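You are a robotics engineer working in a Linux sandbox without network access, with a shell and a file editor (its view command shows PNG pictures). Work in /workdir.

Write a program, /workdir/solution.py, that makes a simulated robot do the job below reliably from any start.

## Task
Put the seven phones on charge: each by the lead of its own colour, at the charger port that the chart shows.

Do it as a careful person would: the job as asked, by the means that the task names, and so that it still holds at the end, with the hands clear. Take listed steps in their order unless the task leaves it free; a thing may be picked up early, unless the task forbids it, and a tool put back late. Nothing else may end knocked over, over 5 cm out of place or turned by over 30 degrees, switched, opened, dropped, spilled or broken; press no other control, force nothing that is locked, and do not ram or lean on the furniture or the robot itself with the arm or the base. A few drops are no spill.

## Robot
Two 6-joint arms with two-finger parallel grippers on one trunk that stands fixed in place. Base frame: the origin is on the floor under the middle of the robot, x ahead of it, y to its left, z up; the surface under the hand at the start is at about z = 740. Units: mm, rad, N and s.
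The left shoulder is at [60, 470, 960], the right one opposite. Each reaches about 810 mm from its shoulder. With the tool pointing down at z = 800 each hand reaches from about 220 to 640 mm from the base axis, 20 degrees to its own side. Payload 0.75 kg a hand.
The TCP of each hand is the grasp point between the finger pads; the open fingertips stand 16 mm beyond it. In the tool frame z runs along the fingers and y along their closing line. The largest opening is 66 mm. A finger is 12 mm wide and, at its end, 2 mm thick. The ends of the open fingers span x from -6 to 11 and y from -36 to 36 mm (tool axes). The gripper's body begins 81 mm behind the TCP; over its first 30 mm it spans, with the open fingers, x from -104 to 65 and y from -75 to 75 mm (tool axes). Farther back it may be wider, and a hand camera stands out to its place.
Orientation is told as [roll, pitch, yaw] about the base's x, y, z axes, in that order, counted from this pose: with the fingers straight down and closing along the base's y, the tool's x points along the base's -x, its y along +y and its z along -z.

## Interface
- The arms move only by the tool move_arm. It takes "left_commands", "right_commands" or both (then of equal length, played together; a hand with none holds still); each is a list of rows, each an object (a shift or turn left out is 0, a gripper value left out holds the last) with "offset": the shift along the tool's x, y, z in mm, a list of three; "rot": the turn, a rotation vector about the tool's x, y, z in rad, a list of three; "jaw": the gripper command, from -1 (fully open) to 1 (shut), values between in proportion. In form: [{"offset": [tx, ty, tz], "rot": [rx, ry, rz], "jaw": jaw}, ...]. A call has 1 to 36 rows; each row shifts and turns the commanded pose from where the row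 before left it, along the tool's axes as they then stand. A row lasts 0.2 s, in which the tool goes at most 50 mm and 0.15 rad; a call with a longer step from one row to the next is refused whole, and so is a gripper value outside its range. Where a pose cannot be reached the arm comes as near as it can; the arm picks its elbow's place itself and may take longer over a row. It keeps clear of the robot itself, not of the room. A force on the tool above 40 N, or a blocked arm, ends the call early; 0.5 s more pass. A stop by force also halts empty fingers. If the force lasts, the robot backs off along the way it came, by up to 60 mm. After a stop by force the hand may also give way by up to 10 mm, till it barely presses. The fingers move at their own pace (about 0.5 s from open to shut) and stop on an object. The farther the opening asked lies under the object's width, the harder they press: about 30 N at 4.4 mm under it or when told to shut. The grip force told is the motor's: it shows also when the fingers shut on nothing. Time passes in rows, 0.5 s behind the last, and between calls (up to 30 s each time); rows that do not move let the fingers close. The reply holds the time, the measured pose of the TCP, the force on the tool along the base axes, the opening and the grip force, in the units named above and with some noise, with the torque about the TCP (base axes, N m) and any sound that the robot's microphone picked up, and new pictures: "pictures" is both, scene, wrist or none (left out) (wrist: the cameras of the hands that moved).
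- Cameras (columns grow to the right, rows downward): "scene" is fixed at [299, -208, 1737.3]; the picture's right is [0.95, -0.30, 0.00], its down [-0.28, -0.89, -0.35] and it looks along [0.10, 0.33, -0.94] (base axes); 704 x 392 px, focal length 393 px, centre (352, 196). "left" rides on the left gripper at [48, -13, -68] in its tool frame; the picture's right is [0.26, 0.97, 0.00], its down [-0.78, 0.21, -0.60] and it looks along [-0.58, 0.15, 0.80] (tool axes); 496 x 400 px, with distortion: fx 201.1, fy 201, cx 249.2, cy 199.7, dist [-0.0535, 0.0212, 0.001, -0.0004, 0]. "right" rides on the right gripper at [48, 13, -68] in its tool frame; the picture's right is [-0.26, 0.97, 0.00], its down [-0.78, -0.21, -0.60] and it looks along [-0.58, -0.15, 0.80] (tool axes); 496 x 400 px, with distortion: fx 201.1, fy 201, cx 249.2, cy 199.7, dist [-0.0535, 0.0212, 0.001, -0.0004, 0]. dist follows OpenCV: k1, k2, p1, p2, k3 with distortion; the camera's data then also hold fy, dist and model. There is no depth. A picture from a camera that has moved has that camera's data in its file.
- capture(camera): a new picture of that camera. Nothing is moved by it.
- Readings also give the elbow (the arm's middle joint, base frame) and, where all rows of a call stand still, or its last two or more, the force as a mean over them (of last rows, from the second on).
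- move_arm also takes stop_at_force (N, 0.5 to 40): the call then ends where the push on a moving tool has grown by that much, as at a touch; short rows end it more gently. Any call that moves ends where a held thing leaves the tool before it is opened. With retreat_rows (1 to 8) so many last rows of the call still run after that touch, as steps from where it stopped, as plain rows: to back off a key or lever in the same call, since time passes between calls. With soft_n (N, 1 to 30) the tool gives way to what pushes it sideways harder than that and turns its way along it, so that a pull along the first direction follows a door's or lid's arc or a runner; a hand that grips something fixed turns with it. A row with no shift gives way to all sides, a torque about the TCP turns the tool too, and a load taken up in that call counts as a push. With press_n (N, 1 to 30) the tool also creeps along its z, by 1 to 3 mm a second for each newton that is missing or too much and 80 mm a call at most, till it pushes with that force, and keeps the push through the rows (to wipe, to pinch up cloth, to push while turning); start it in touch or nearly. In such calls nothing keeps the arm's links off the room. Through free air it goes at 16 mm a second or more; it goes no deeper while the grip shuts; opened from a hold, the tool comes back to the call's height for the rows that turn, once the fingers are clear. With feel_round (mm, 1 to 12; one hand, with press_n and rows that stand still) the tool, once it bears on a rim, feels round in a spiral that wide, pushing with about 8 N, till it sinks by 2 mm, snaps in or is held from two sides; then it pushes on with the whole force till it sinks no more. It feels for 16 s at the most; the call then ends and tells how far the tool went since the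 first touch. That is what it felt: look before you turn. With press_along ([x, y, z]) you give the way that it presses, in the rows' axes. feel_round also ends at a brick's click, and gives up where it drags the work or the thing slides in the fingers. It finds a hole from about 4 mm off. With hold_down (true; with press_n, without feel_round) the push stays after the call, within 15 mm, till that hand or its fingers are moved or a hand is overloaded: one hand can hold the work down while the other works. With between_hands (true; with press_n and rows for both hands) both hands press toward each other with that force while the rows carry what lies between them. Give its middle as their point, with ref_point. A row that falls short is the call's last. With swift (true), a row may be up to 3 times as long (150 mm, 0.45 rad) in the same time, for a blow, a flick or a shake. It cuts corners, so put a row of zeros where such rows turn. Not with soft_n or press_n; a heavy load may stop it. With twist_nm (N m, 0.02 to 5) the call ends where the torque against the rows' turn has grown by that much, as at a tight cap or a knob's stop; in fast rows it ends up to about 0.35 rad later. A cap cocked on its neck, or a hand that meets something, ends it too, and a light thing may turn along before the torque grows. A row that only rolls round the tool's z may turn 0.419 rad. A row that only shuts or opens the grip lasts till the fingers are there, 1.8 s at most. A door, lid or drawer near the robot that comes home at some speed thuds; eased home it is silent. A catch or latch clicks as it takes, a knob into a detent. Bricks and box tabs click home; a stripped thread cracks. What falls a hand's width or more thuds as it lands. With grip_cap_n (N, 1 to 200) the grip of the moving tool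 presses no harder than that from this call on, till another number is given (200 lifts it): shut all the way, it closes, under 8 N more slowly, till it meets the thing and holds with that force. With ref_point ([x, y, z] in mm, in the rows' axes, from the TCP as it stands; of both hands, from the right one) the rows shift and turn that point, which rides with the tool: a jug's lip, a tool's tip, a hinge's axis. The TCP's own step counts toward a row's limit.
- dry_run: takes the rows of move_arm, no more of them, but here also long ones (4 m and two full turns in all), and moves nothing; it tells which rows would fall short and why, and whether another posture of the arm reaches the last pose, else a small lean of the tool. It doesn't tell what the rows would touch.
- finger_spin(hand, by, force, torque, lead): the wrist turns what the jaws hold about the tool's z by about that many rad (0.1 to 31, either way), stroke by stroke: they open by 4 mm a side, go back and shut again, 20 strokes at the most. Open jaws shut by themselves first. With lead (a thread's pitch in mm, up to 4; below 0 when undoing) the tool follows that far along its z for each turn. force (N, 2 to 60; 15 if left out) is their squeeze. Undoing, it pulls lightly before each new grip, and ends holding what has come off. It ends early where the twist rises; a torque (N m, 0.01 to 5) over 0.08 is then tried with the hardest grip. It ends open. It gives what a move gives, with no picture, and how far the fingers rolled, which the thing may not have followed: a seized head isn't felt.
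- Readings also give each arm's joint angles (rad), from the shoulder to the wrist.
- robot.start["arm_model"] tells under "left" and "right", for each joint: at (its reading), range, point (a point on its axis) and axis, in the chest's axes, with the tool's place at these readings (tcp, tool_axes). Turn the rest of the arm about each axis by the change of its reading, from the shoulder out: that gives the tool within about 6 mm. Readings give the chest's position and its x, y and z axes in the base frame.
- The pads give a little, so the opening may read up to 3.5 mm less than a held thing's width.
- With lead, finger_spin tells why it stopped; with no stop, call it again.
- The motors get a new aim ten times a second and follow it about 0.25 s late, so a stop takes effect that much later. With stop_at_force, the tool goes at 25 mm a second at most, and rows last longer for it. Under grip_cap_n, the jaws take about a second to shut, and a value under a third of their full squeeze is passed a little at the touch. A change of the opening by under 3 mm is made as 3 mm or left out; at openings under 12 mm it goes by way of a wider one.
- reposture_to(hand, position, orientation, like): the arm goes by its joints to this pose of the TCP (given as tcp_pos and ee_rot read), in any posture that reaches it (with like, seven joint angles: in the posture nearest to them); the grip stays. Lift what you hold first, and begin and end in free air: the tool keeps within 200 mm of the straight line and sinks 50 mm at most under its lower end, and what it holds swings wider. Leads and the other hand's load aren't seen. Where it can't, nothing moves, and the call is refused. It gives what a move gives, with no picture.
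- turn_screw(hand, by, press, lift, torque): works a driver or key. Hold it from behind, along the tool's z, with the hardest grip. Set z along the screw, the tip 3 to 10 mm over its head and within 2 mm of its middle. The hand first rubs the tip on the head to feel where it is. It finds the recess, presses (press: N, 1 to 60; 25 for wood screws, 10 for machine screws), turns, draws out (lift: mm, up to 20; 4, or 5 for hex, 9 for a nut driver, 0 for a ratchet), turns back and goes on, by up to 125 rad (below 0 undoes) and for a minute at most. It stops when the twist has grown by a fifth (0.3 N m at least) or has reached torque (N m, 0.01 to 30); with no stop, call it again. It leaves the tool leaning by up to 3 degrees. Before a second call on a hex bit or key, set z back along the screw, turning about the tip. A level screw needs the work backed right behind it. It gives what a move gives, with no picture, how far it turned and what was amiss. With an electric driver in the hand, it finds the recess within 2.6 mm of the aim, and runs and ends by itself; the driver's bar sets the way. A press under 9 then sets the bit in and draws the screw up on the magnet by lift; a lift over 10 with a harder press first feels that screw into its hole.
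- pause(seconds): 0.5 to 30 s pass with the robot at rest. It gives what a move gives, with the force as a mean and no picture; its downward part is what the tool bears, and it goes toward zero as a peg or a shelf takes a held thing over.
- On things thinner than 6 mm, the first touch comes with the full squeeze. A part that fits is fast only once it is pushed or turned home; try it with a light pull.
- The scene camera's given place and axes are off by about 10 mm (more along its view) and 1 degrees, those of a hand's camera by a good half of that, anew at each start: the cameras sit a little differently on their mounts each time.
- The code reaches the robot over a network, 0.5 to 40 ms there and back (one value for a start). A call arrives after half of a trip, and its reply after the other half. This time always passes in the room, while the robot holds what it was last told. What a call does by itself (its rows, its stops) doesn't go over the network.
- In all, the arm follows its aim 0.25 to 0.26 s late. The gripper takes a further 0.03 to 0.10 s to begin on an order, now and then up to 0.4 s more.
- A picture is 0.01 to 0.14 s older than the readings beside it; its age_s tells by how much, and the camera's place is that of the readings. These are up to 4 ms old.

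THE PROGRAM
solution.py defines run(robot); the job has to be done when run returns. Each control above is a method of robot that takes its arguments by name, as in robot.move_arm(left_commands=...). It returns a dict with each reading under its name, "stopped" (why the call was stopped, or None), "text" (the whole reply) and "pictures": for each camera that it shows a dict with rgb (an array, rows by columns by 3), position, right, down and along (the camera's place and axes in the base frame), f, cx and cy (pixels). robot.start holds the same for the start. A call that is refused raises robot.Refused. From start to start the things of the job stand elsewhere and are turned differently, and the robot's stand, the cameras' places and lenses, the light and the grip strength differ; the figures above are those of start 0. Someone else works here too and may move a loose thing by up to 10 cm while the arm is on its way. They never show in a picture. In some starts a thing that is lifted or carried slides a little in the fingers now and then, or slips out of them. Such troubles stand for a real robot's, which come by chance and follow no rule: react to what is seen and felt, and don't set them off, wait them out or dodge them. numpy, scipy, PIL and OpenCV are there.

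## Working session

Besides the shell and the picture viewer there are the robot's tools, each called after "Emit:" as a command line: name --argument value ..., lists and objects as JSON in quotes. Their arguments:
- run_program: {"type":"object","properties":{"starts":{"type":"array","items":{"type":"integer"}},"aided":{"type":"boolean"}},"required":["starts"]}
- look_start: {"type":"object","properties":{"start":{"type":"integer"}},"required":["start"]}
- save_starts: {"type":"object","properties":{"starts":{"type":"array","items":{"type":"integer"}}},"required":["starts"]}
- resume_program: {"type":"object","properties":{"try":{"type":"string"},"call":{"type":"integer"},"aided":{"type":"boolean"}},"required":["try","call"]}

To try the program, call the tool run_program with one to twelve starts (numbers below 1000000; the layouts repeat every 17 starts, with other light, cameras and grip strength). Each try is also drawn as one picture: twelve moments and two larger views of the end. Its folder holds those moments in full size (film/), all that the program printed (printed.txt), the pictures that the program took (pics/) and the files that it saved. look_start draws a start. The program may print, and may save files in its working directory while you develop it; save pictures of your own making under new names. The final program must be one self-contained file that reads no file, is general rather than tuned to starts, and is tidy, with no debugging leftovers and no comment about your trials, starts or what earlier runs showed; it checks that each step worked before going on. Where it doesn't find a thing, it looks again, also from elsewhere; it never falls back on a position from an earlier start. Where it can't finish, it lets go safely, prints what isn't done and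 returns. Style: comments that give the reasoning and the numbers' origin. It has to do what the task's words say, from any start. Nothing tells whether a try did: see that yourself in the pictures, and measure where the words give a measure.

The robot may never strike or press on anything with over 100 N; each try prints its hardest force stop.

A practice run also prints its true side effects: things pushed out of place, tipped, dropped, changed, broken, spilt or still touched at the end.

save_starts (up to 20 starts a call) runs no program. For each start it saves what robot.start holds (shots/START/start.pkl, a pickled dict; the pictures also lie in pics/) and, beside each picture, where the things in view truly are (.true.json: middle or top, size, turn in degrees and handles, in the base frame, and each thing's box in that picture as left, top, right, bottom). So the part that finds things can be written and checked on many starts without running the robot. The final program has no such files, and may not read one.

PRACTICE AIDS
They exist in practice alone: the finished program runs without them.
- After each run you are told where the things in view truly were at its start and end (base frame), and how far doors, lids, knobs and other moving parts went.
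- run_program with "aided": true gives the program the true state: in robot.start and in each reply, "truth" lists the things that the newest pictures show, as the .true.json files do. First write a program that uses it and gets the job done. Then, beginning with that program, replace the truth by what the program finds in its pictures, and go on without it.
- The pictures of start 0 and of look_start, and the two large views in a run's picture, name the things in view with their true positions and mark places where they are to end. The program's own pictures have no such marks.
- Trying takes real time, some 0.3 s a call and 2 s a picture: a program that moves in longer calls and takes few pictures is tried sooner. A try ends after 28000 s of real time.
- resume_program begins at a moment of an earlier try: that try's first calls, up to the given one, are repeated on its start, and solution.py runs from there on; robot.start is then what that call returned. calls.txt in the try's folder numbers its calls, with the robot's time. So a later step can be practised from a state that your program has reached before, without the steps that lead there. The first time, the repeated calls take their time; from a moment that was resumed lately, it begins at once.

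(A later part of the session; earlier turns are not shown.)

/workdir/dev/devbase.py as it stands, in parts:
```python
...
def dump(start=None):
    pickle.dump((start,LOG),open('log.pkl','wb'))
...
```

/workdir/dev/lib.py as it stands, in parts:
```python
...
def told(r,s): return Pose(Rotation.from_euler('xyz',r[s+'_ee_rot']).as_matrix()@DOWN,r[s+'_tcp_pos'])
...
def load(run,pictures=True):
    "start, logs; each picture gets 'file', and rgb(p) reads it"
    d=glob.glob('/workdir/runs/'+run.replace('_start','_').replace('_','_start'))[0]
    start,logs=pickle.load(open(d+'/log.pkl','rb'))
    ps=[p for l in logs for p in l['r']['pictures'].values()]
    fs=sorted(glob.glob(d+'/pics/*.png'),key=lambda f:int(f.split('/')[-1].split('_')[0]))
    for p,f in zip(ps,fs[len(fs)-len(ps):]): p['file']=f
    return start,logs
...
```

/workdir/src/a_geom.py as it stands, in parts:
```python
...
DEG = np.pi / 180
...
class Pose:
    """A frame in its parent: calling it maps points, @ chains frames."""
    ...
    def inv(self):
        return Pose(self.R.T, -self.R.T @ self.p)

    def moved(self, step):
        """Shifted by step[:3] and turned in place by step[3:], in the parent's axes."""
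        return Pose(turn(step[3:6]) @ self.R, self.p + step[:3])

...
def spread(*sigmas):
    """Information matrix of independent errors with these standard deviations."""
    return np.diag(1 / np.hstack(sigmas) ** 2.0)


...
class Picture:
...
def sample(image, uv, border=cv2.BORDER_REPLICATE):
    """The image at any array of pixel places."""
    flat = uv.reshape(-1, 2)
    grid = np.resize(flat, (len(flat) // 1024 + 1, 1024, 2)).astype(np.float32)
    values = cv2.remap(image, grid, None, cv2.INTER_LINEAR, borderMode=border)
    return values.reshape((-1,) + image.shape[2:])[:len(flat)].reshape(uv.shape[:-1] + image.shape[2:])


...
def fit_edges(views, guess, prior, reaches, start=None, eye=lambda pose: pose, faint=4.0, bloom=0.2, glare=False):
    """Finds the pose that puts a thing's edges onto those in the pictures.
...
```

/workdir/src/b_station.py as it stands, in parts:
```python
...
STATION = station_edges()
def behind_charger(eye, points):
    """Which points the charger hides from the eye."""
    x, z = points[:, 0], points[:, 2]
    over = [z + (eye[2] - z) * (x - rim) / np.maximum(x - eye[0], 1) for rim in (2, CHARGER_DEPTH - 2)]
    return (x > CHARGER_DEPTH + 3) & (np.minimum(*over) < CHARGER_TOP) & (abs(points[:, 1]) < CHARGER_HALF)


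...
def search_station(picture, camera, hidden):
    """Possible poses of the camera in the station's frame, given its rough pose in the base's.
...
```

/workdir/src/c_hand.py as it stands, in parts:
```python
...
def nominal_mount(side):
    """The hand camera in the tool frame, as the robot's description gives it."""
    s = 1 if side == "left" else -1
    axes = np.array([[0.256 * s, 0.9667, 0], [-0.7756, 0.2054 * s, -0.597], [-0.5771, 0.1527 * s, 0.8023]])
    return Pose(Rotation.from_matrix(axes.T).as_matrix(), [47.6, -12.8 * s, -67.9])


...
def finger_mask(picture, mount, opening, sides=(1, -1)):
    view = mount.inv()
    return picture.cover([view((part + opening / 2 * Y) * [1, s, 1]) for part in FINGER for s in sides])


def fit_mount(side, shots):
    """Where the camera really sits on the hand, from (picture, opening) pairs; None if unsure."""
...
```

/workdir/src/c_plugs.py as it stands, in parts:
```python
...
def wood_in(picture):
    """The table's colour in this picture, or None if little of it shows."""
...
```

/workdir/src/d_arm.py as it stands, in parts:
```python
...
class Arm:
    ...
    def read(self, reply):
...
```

View /workdir/v/a.png

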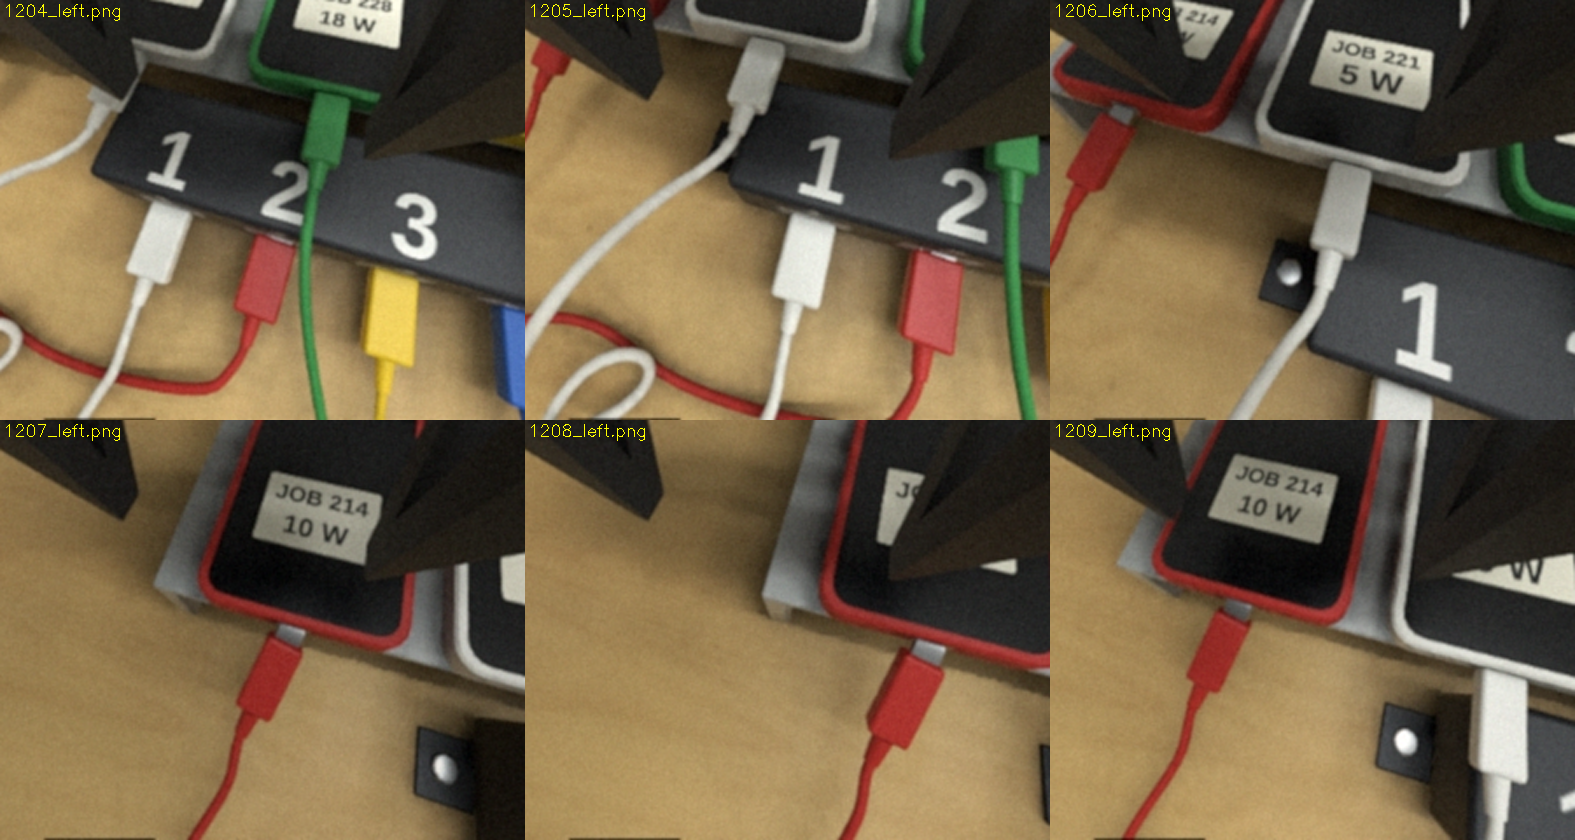

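View /workdir/runs/043_start225/film.png

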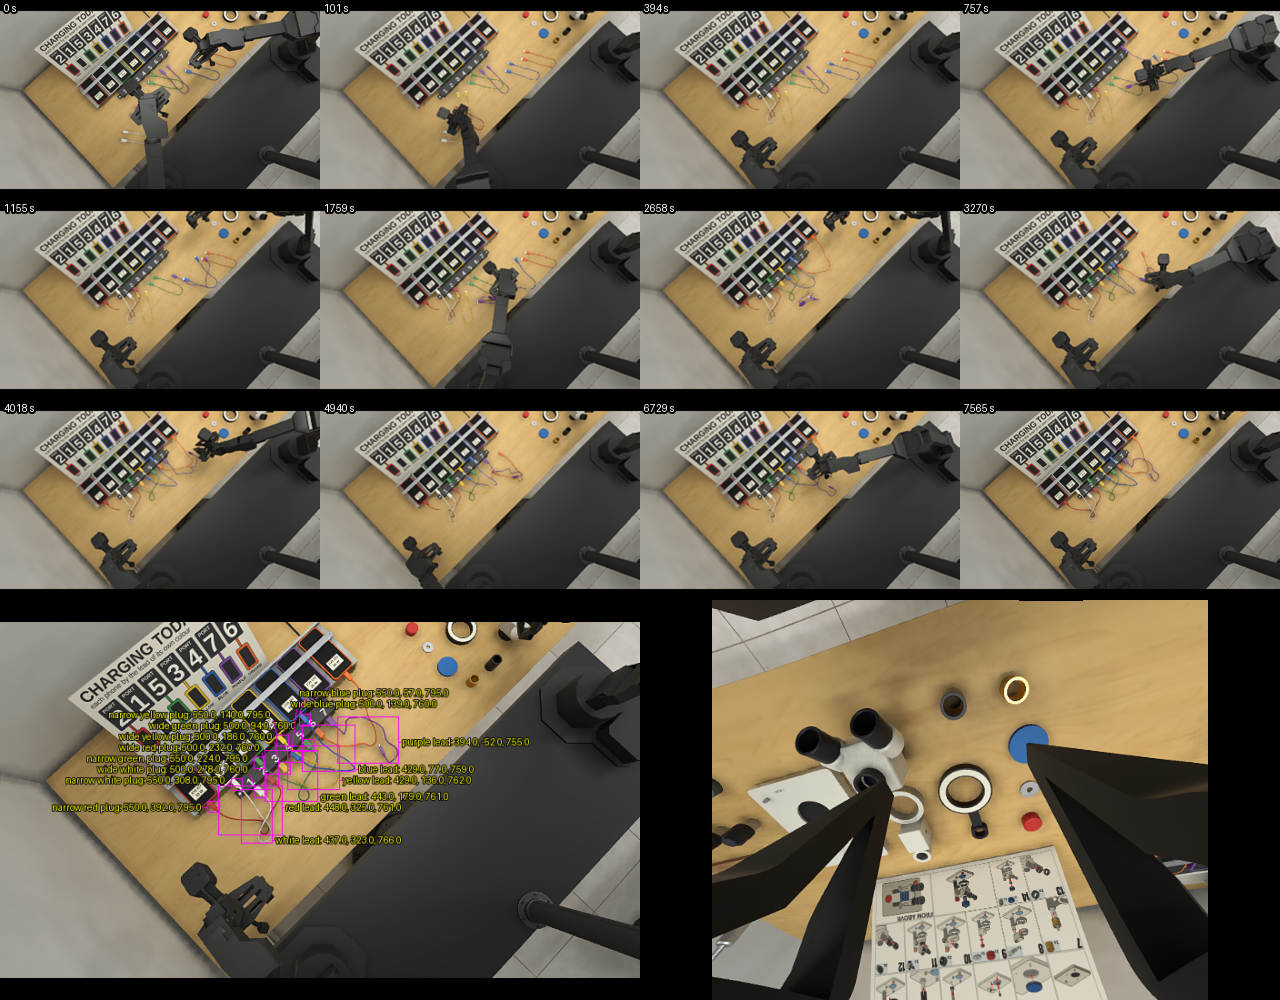

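```bash
cd /workdir && cat dev/lib.py; cut -c1-110 runs/043_start225/printed.txt | uniq -c | head -60; ls runs/043_start225/pics/*.png | wc -l
```

```text
import pickle,glob,time,sys
exec(''.join(open(f).read() for f in sorted(glob.glob('/workdir/src/[a-y]_*.py'))))
exec(open('/workdir/dev/devbase.py').read())
def told(r,s): return Pose(Rotation.from_euler('xyz',r[s+'_ee_rot']).as_matrix()@DOWN,r[s+'_tcp_pos'])
def replay(logs,start,s,cmd=None):
    "yields log entry, commanded pose"
    cmd=cmd or told(start,s)
    for l in logs:
        for row in l['args'].get(s+'_commands',[]): cmd=cmd@Pose(turn(np.round(row.get('rot',[0,0,0]),3)),np.round(row.get('offset',[0,0,0]),1))
        if s+'_commands' in l['args']:
            if l['r']['stopped']: cmd=told(l['r'],s)
            yield l,cmd
class Fake:
    class Refused(Exception): pass
    def __init__(s,start): s.start=start;s.n=0
    def reposture_to(s,**k): raise s.Refused()
def grid(ims,cols,out='v/a.png'):
    ims=list(ims)
    while len(ims)%cols: ims.append(np.zeros_like(ims[0]))
    cv2.imwrite(out,np.vstack([np.hstack(ims[i:i+cols]) for i in range(0,len(ims),cols)]))
def note(*a): print(*[fmt(x) for x in a])
def views(run,upto=9999):
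    "replays the calibration of a Job run; yields (call, arm, picture, log entry)"
    start,logs=load(run)
    arms={s:Arm(Fake(start),s) for s in('left','right')};sh={s:[] for s in arms}
    for l in logs:
        if l['n']>upto: break
        for s,a in arms.items():
            if s+'_commands' not in l['args']: continue
            a.read(l['r'])
            if s not in l['r']['pictures']: continue
            rgb(l['r']['pictures'][s]);p=a.picture();sh[s].append((p,a.opening))
            if len(sh[s])==2: a.mount=fit_mount(s,sh[s])
            if len(sh[s])>2: a.locate(p,len(sh[s])==3);yield l['n'],a,p,l

def load(run,pictures=True):
    "start, logs; each picture gets 'file', and rgb(p) reads it"
    d=glob.glob('/workdir/runs/'+run.replace('_start','_').replace('_','_start'))[0]
    start,logs=pickle.load(open(d+'/log.pkl','rb'))
    ps=[p for l in logs for p in l['r']['pictures'].values()]
    fs=sorted(glob.glob(d+'/pics/*.png'),key=lambda f:int(f.split('/')[-1].split('_')[0]))
    for p,f in zip(ps,fs[len(fs)-len(ps):]): p['file']=f
    return start,logs
def rgb(p):
    if 'rgb' not in p: p['rgb']=cv2.imread(p['file'])[:,:,::-1].copy()
    return p['rgb']
      1 The narrow purple plug: the left hand cannot reach [-139. -196.   50.].
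      1 The narrow purple plug: the fingers are 0.0 mm apart, which is not the plug's width.
      1 The narrow purple plug: the right hand stopped short.
      2 The narrow purple plug: the fingers shut on something else than the plug alone.
      3 The narrow purple plug: the fingers are 6.8 mm apart, which is not the plug's width.
      1 The narrow purple plug: the plug is not where it was seen.
      1 The narrow purple plug: the fingers are 6.8 mm apart, which is not the plug's width.
      1 The wide purple plug: the fingers are 6.8 mm apart, which is not the plug's width.
      3 The narrow purple plug: the fingers are 6.8 mm apart, which is not the plug's width.
      1 While laying the plug down, the right hand stopped short.
      1 The narrow purple plug: the fingers are 6.8 mm apart, which is not the plug's width.
      1 The narrow purple plug: stopped in row 20 (left hand): the force on the tool changed by as much as was asked; 
      2 the fingers did not shut on the purple cord alone.
      1 The narrow purple plug: stopped in row 3 (left hand): the force on the tool passed its limit at 40 N (the read
      1 The narrow purple plug: stopped in row 4 (right hand): the force on the tool passed its limit at 40 N (the rea
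      1 The narrow blue plug: the fingers shut on something else than the plug alone.
      1 The narrow purple plug: the fingers are 6.8 mm apart, which is not the plug's width.
      1 The narrow purple plug: the fingers shut on something else than the plug alone.
      3 The narrow purple plug: the fingers are 6.8 mm apart, which is not the plug's width.
      1 The narrow purple plug: the left hand stopped short.
      4 The narrow purple plug: the fingers are 6.8 mm apart, which is not the plug's width.
      1 While laying the plug down, the right hand stopped short.
      1 The narrow purple plug: the right hand stopped short.
      1 the right hand stopped short.
      1 The narrow purple plug: the plug is not where it was seen.
      2 The narrow purple plug: the fingers are 6.8 mm apart, which is not the plug's width.
      1 While laying the plug down, the right hand stopped short.
      1 The narrow purple plug: neither it nor its cord lies where a hand can take it.
      2 The wide orange plug: the fingers did not shut on the orange cord alone.
      1 The narrow purple plug: the fingers are 6.8 mm apart, which is not the plug's width.
      1 While laying the plug down, the right hand stopped short.
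      1 The narrow purple plug: the right hand cannot reach [-172. -290.   34.].
      2 The narrow purple plug: the fingers shut on something else than the plug alone.
      1 The narrow purple plug: stopped in row 4 (left hand): the force on the tool passed its limit at 46 N (the read
      6 The narrow purple plug: the fingers are 6.8 mm apart, which is not the plug's width.
      1 The narrow purple plug: the right hand stopped short.
      1 The narrow purple plug: the fingers are 6.8 mm apart, which is not the plug's width.
      1 The narrow purple plug: the plug is not where it was seen.
      4 The narrow purple plug: the fingers are 6.8 mm apart, which is not the plug's width.
      2 The narrow purple plug: the right hand stopped short.
      1 While parking, the right hand stopped short.
      1 Not plugged in: the narrow purple plug.
1267
```

```bash
cd /workdir && cat > dev/seq.py <<'E'
import sys,glob,cv2,numpy as np,os,json
# run from to step cols scale : hand pictures of a run without logs
num=lambda f:int(os.path.basename(f).split('_')[0])
fs=[f for f in sorted(glob.glob(f"/workdir/runs/{sys.argv[1].replace('_','_start')}/pics/*.png"),key=num) if int(sys.argv[2])<=num(f)<=int(sys.argv[3])][::int(sys.argv[4])]
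cols=int(sys.argv[5]);sc=float(sys.argv[6]);ims=[]
for f in fs:
    im=cv2.imread(f)[::-1,::-1][90:400,70:430]
    im=cv2.resize(im,None,fx=sc,fy=sc,interpolation=cv2.INTER_AREA);cv2.putText(im,os.path.basename(f)[:-4],(3,14),0,.45,(0,255,255),1);ims.append(im)
while len(ims)%cols: ims.append(np.zeros_like(ims[0]))
cv2.imwrite('/workdir/v/a.png',np.vstack([np.hstack(ims[i:i+cols]) for i in range(0,len(ims),cols)]));print(len(fs))
E
ls runs/043_start225/pics/*.png | xargs -n1 basename | sort -n | tail -1; python dev/seq.py 043_225 3130 3330 1 9 0.55
```

```text
3497_right.png
98
```

View /workdir/v/a.png

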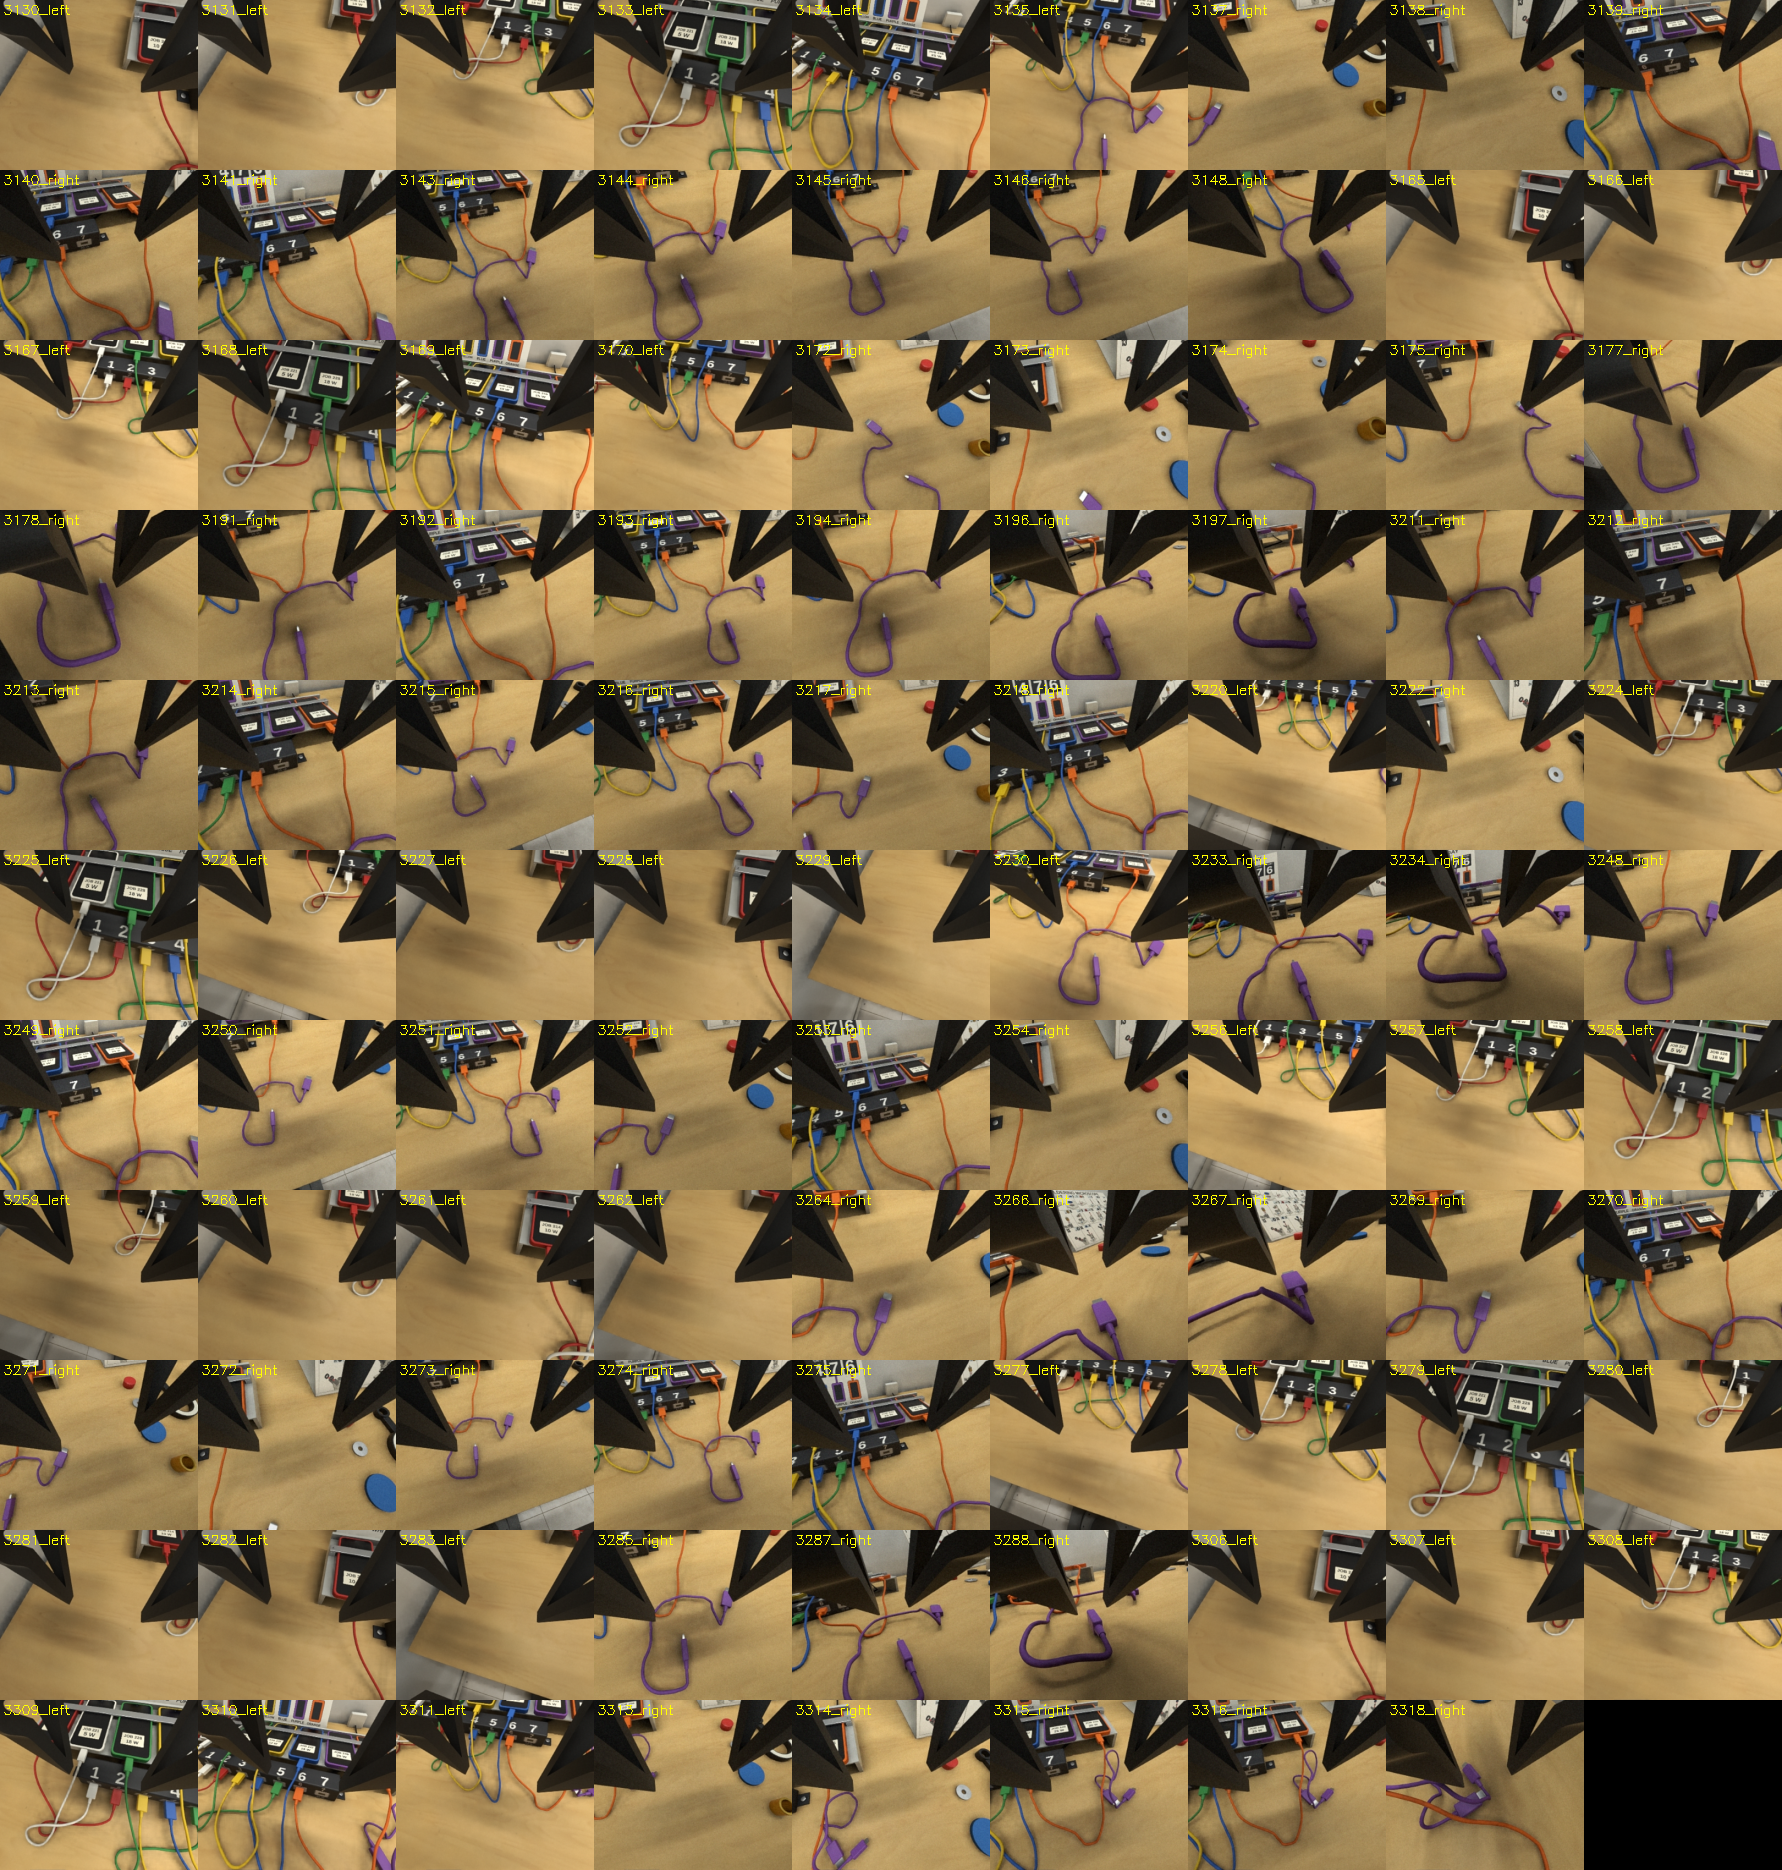

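```bash
cd /workdir && cat > dev/rev0.py <<'E'
exec(open('/workdir/dev/lib.py').read())
import json,os
# camera poses (station frame) of the last review's pictures of runs without logs
num=lambda f:int(os.path.basename(f).split('_')[0])
def pic(f):
    d=json.load(open(f[:-4]+'.json'));d['rgb']=cv2.imread(f)[:,:,::-1].copy();return Picture(d)
out={}
for d in sorted(glob.glob('/workdir/runs/04[03]_start*'))[int(sys.argv[1])::2]:
    if d.endswith('225'): continue
    fs=sorted(glob.glob(d+'/pics/*.png'),key=num);j=len(fs)-1
    while num(fs[j])-num(fs[j-1])<=3: j-=1
    res=[]
    for side in('right','left'):
        own=[f for f in fs if side in f and num(f)>2]
        a,b=pic(own[0]),pic(own[1]);mount=fit_mount(side,[(a,65.9),(b,34)]) or nominal_mount(side)
        a.fingers=None;wood=wood_in(a)
        ps=[(f,pic(f)) for f in fs[j:] if side in f];cams={}
        def loc(p,guesses,prior):
            hidden=cv2.dilate(finger_mask(p,mount,65.9),np.ones((7,7)))
            us=lambda c,e,uv:~behind_charger(c.p,e.points)&(sample(hidden,uv)==0)
            fits=[]
            for g in guesses(hidden):
                fits.append(fit_edges([(p,p.value,STATION,us)],g,prior,(5,4,3,2,2,1.5,1.5),glare=True))
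                if fits[-1].share>.8 and len(fits[-1].seated)>40: break
            f=max(fits,key=lambda f:len(f.seated),default=None)
            return f if f and f.share>.55 and len(f.seated)>25 else None
        order=list(range(len(ps)))[::1 if side=='left' else -1];corr=None
        for k in order+order[::-1]:
            f,p=ps[k]
            if k not in cams:
                fit=None
                if corr:
                    g=corr[0]@p.told@corr[1];rng=np.random.default_rng(0)
                    fit=loc(p,lambda h:[g]+[g.moved(rng.normal(size=6)*[3,3,2,.01,.01,.01]) for _ in range(30)],spread([5]*3,[1*DEG]*3))
                if not fit and not cams: fit=loc(p,lambda h:search_station(p,p.told,h),spread([20]*3,[3*DEG]*3))
                if not fit: continue
                cams[k]=fit.pose;res.append((f,side,(mount.R,mount.p),wood,(fit.pose.R,fit.pose.p),fit.share))
            shift=Pose(p=cams[k].p-p.told.p);corr=(shift,(shift@p.told).inv()@cams[k])
    out[d[14:]]=sorted(res,key=lambda r:num(r[0]));print(d[14:],len(fs)-j,len(res),flush=True)
pickle.dump(out,open(f'/workdir/v/rev{sys.argv[1]}.pkl','wb'))
E
(OMP_NUM_THREADS=1 python dev/rev0.py 0 & OMP_NUM_THREADS=1 python dev/rev0.py 1; wait) 2>&1 | tr '\n' ';'; python dev/seq.py 043_225 330 760 2 9 0.55
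```

```text
040_start205 14 14;040_start204 14 14;040_start206 14 14;040_start207 19 19;040_start208 14 14;040_start209 14 14;040_start210 14 14;040_start211 14 14;040_start212 14 14;040_start213 14 14;040_start214 14 14;040_start215 15 15;043_start216 14 14;043_start217 14 14;043_start218 14 14;043_start219 14 14;043_start220 17 17;043_start221 14 14;043_start223 14 14;043_start222 14 8;043_start227 14 14;043_start224 14 14;043_start226 14 14;72
```

View /workdir/v/a.png

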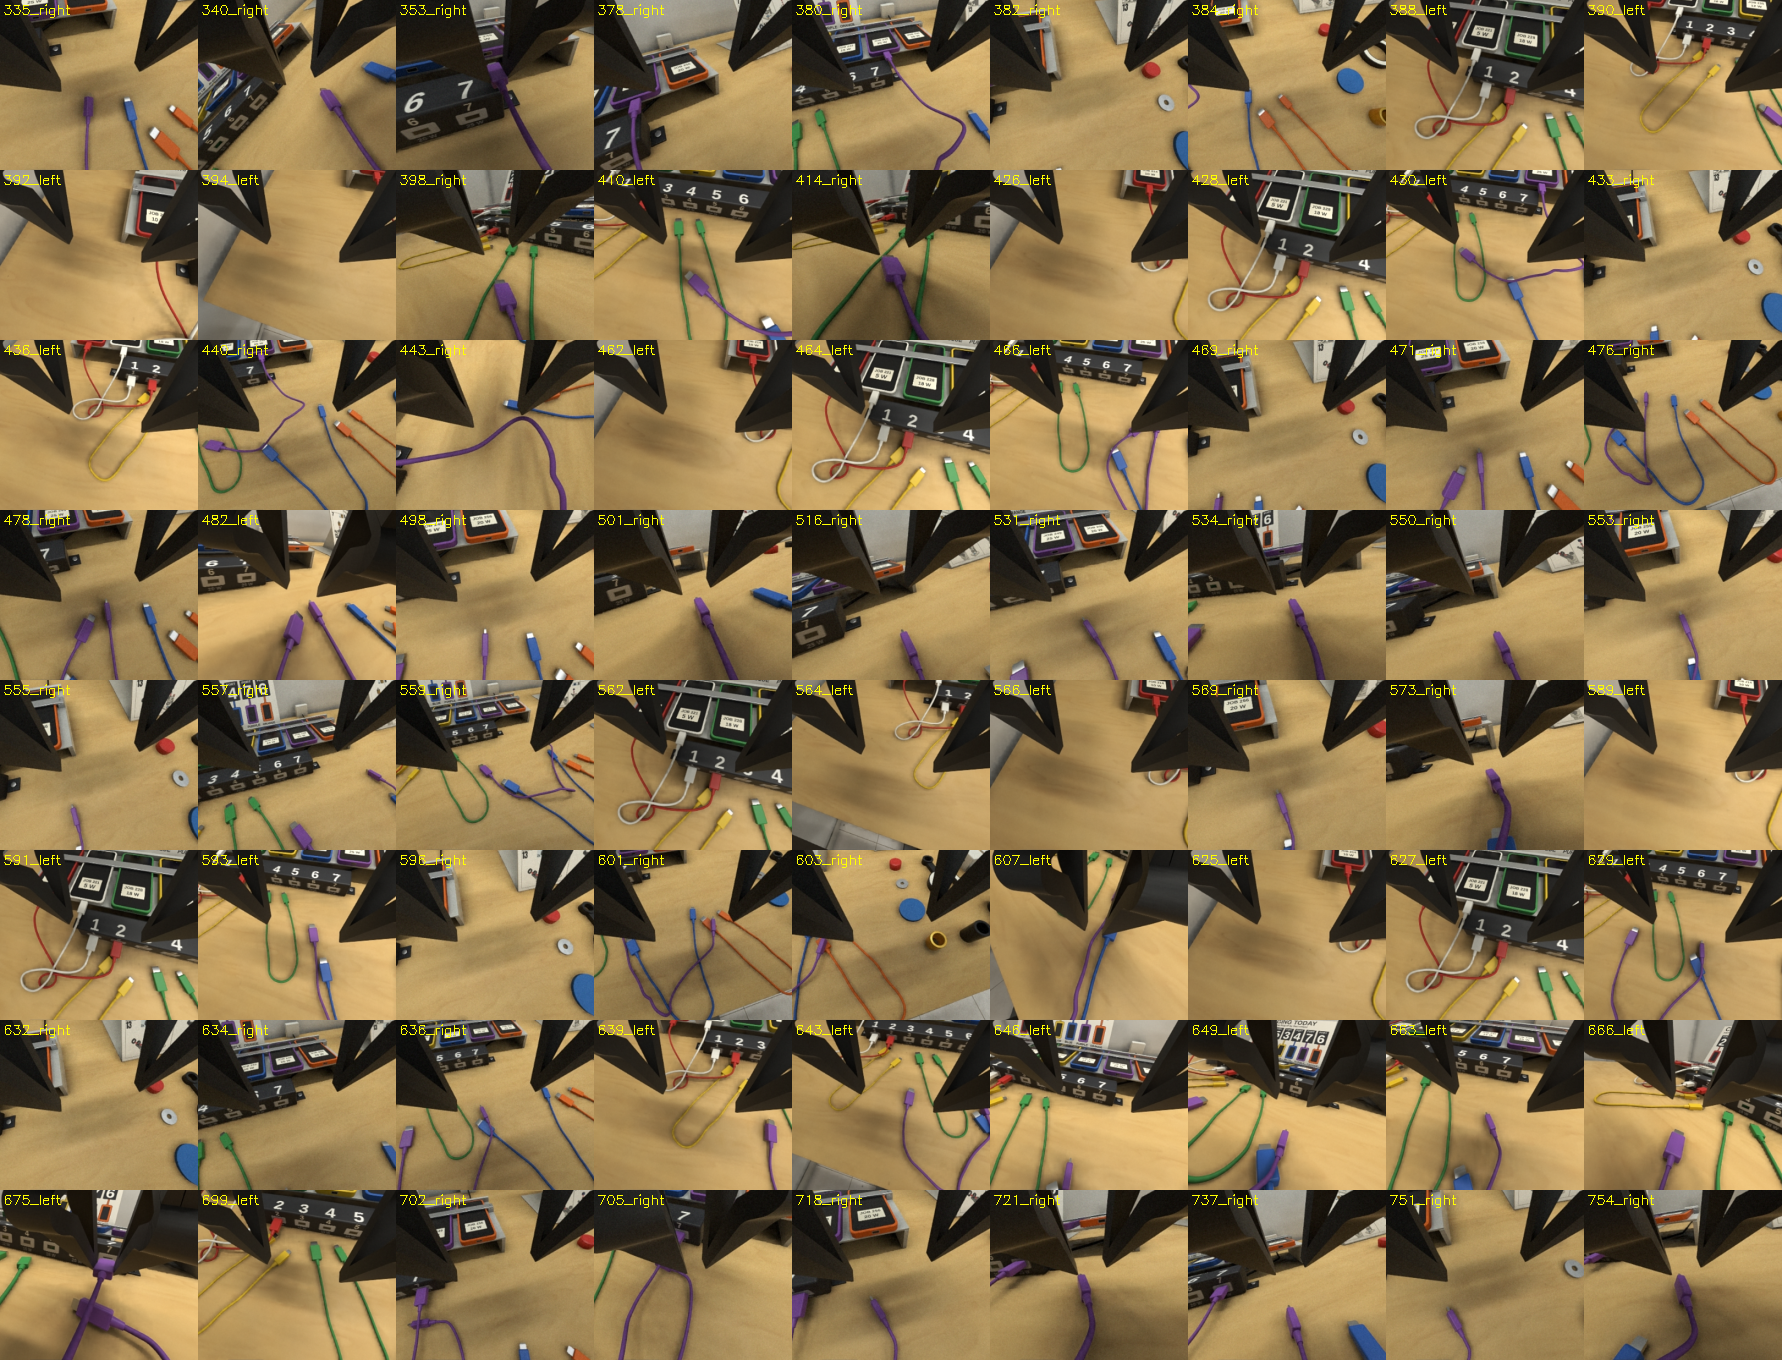

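```bash
cd /workdir && python dev/seq.py 043_225 335 381 1 5 1.0; sed -n 318,362p runs/043_start225/calls.txt | cut -d' ' -f1,2 | tr '\n' ';'
```

```text
10
318 646.5;319 647.7;320 648.8;321 649.9;322 651.1;323 652.2;324 654.0;325 654.7;326 658.0;327 659.4;328 660.9;329 662.0;330 663.6;331 665.6;332 667.3;333 670.2;334 673.2;335 676.0;336 678.2;337 681.9;338 684.6;339 687.3;340 689.5;341 691.8;342 694.4;343 696.6;344 698.5;345 702.6;346 706.7;347 711.3;348 712.6;349 714.2;350 715.9;351 717.2;352 718.5;353 719.8;354 721.1;355 722.5;356 724.2;357 725.7;358 730.1;359 733.6;360 737.9;361 742.4;362 743.7;
```

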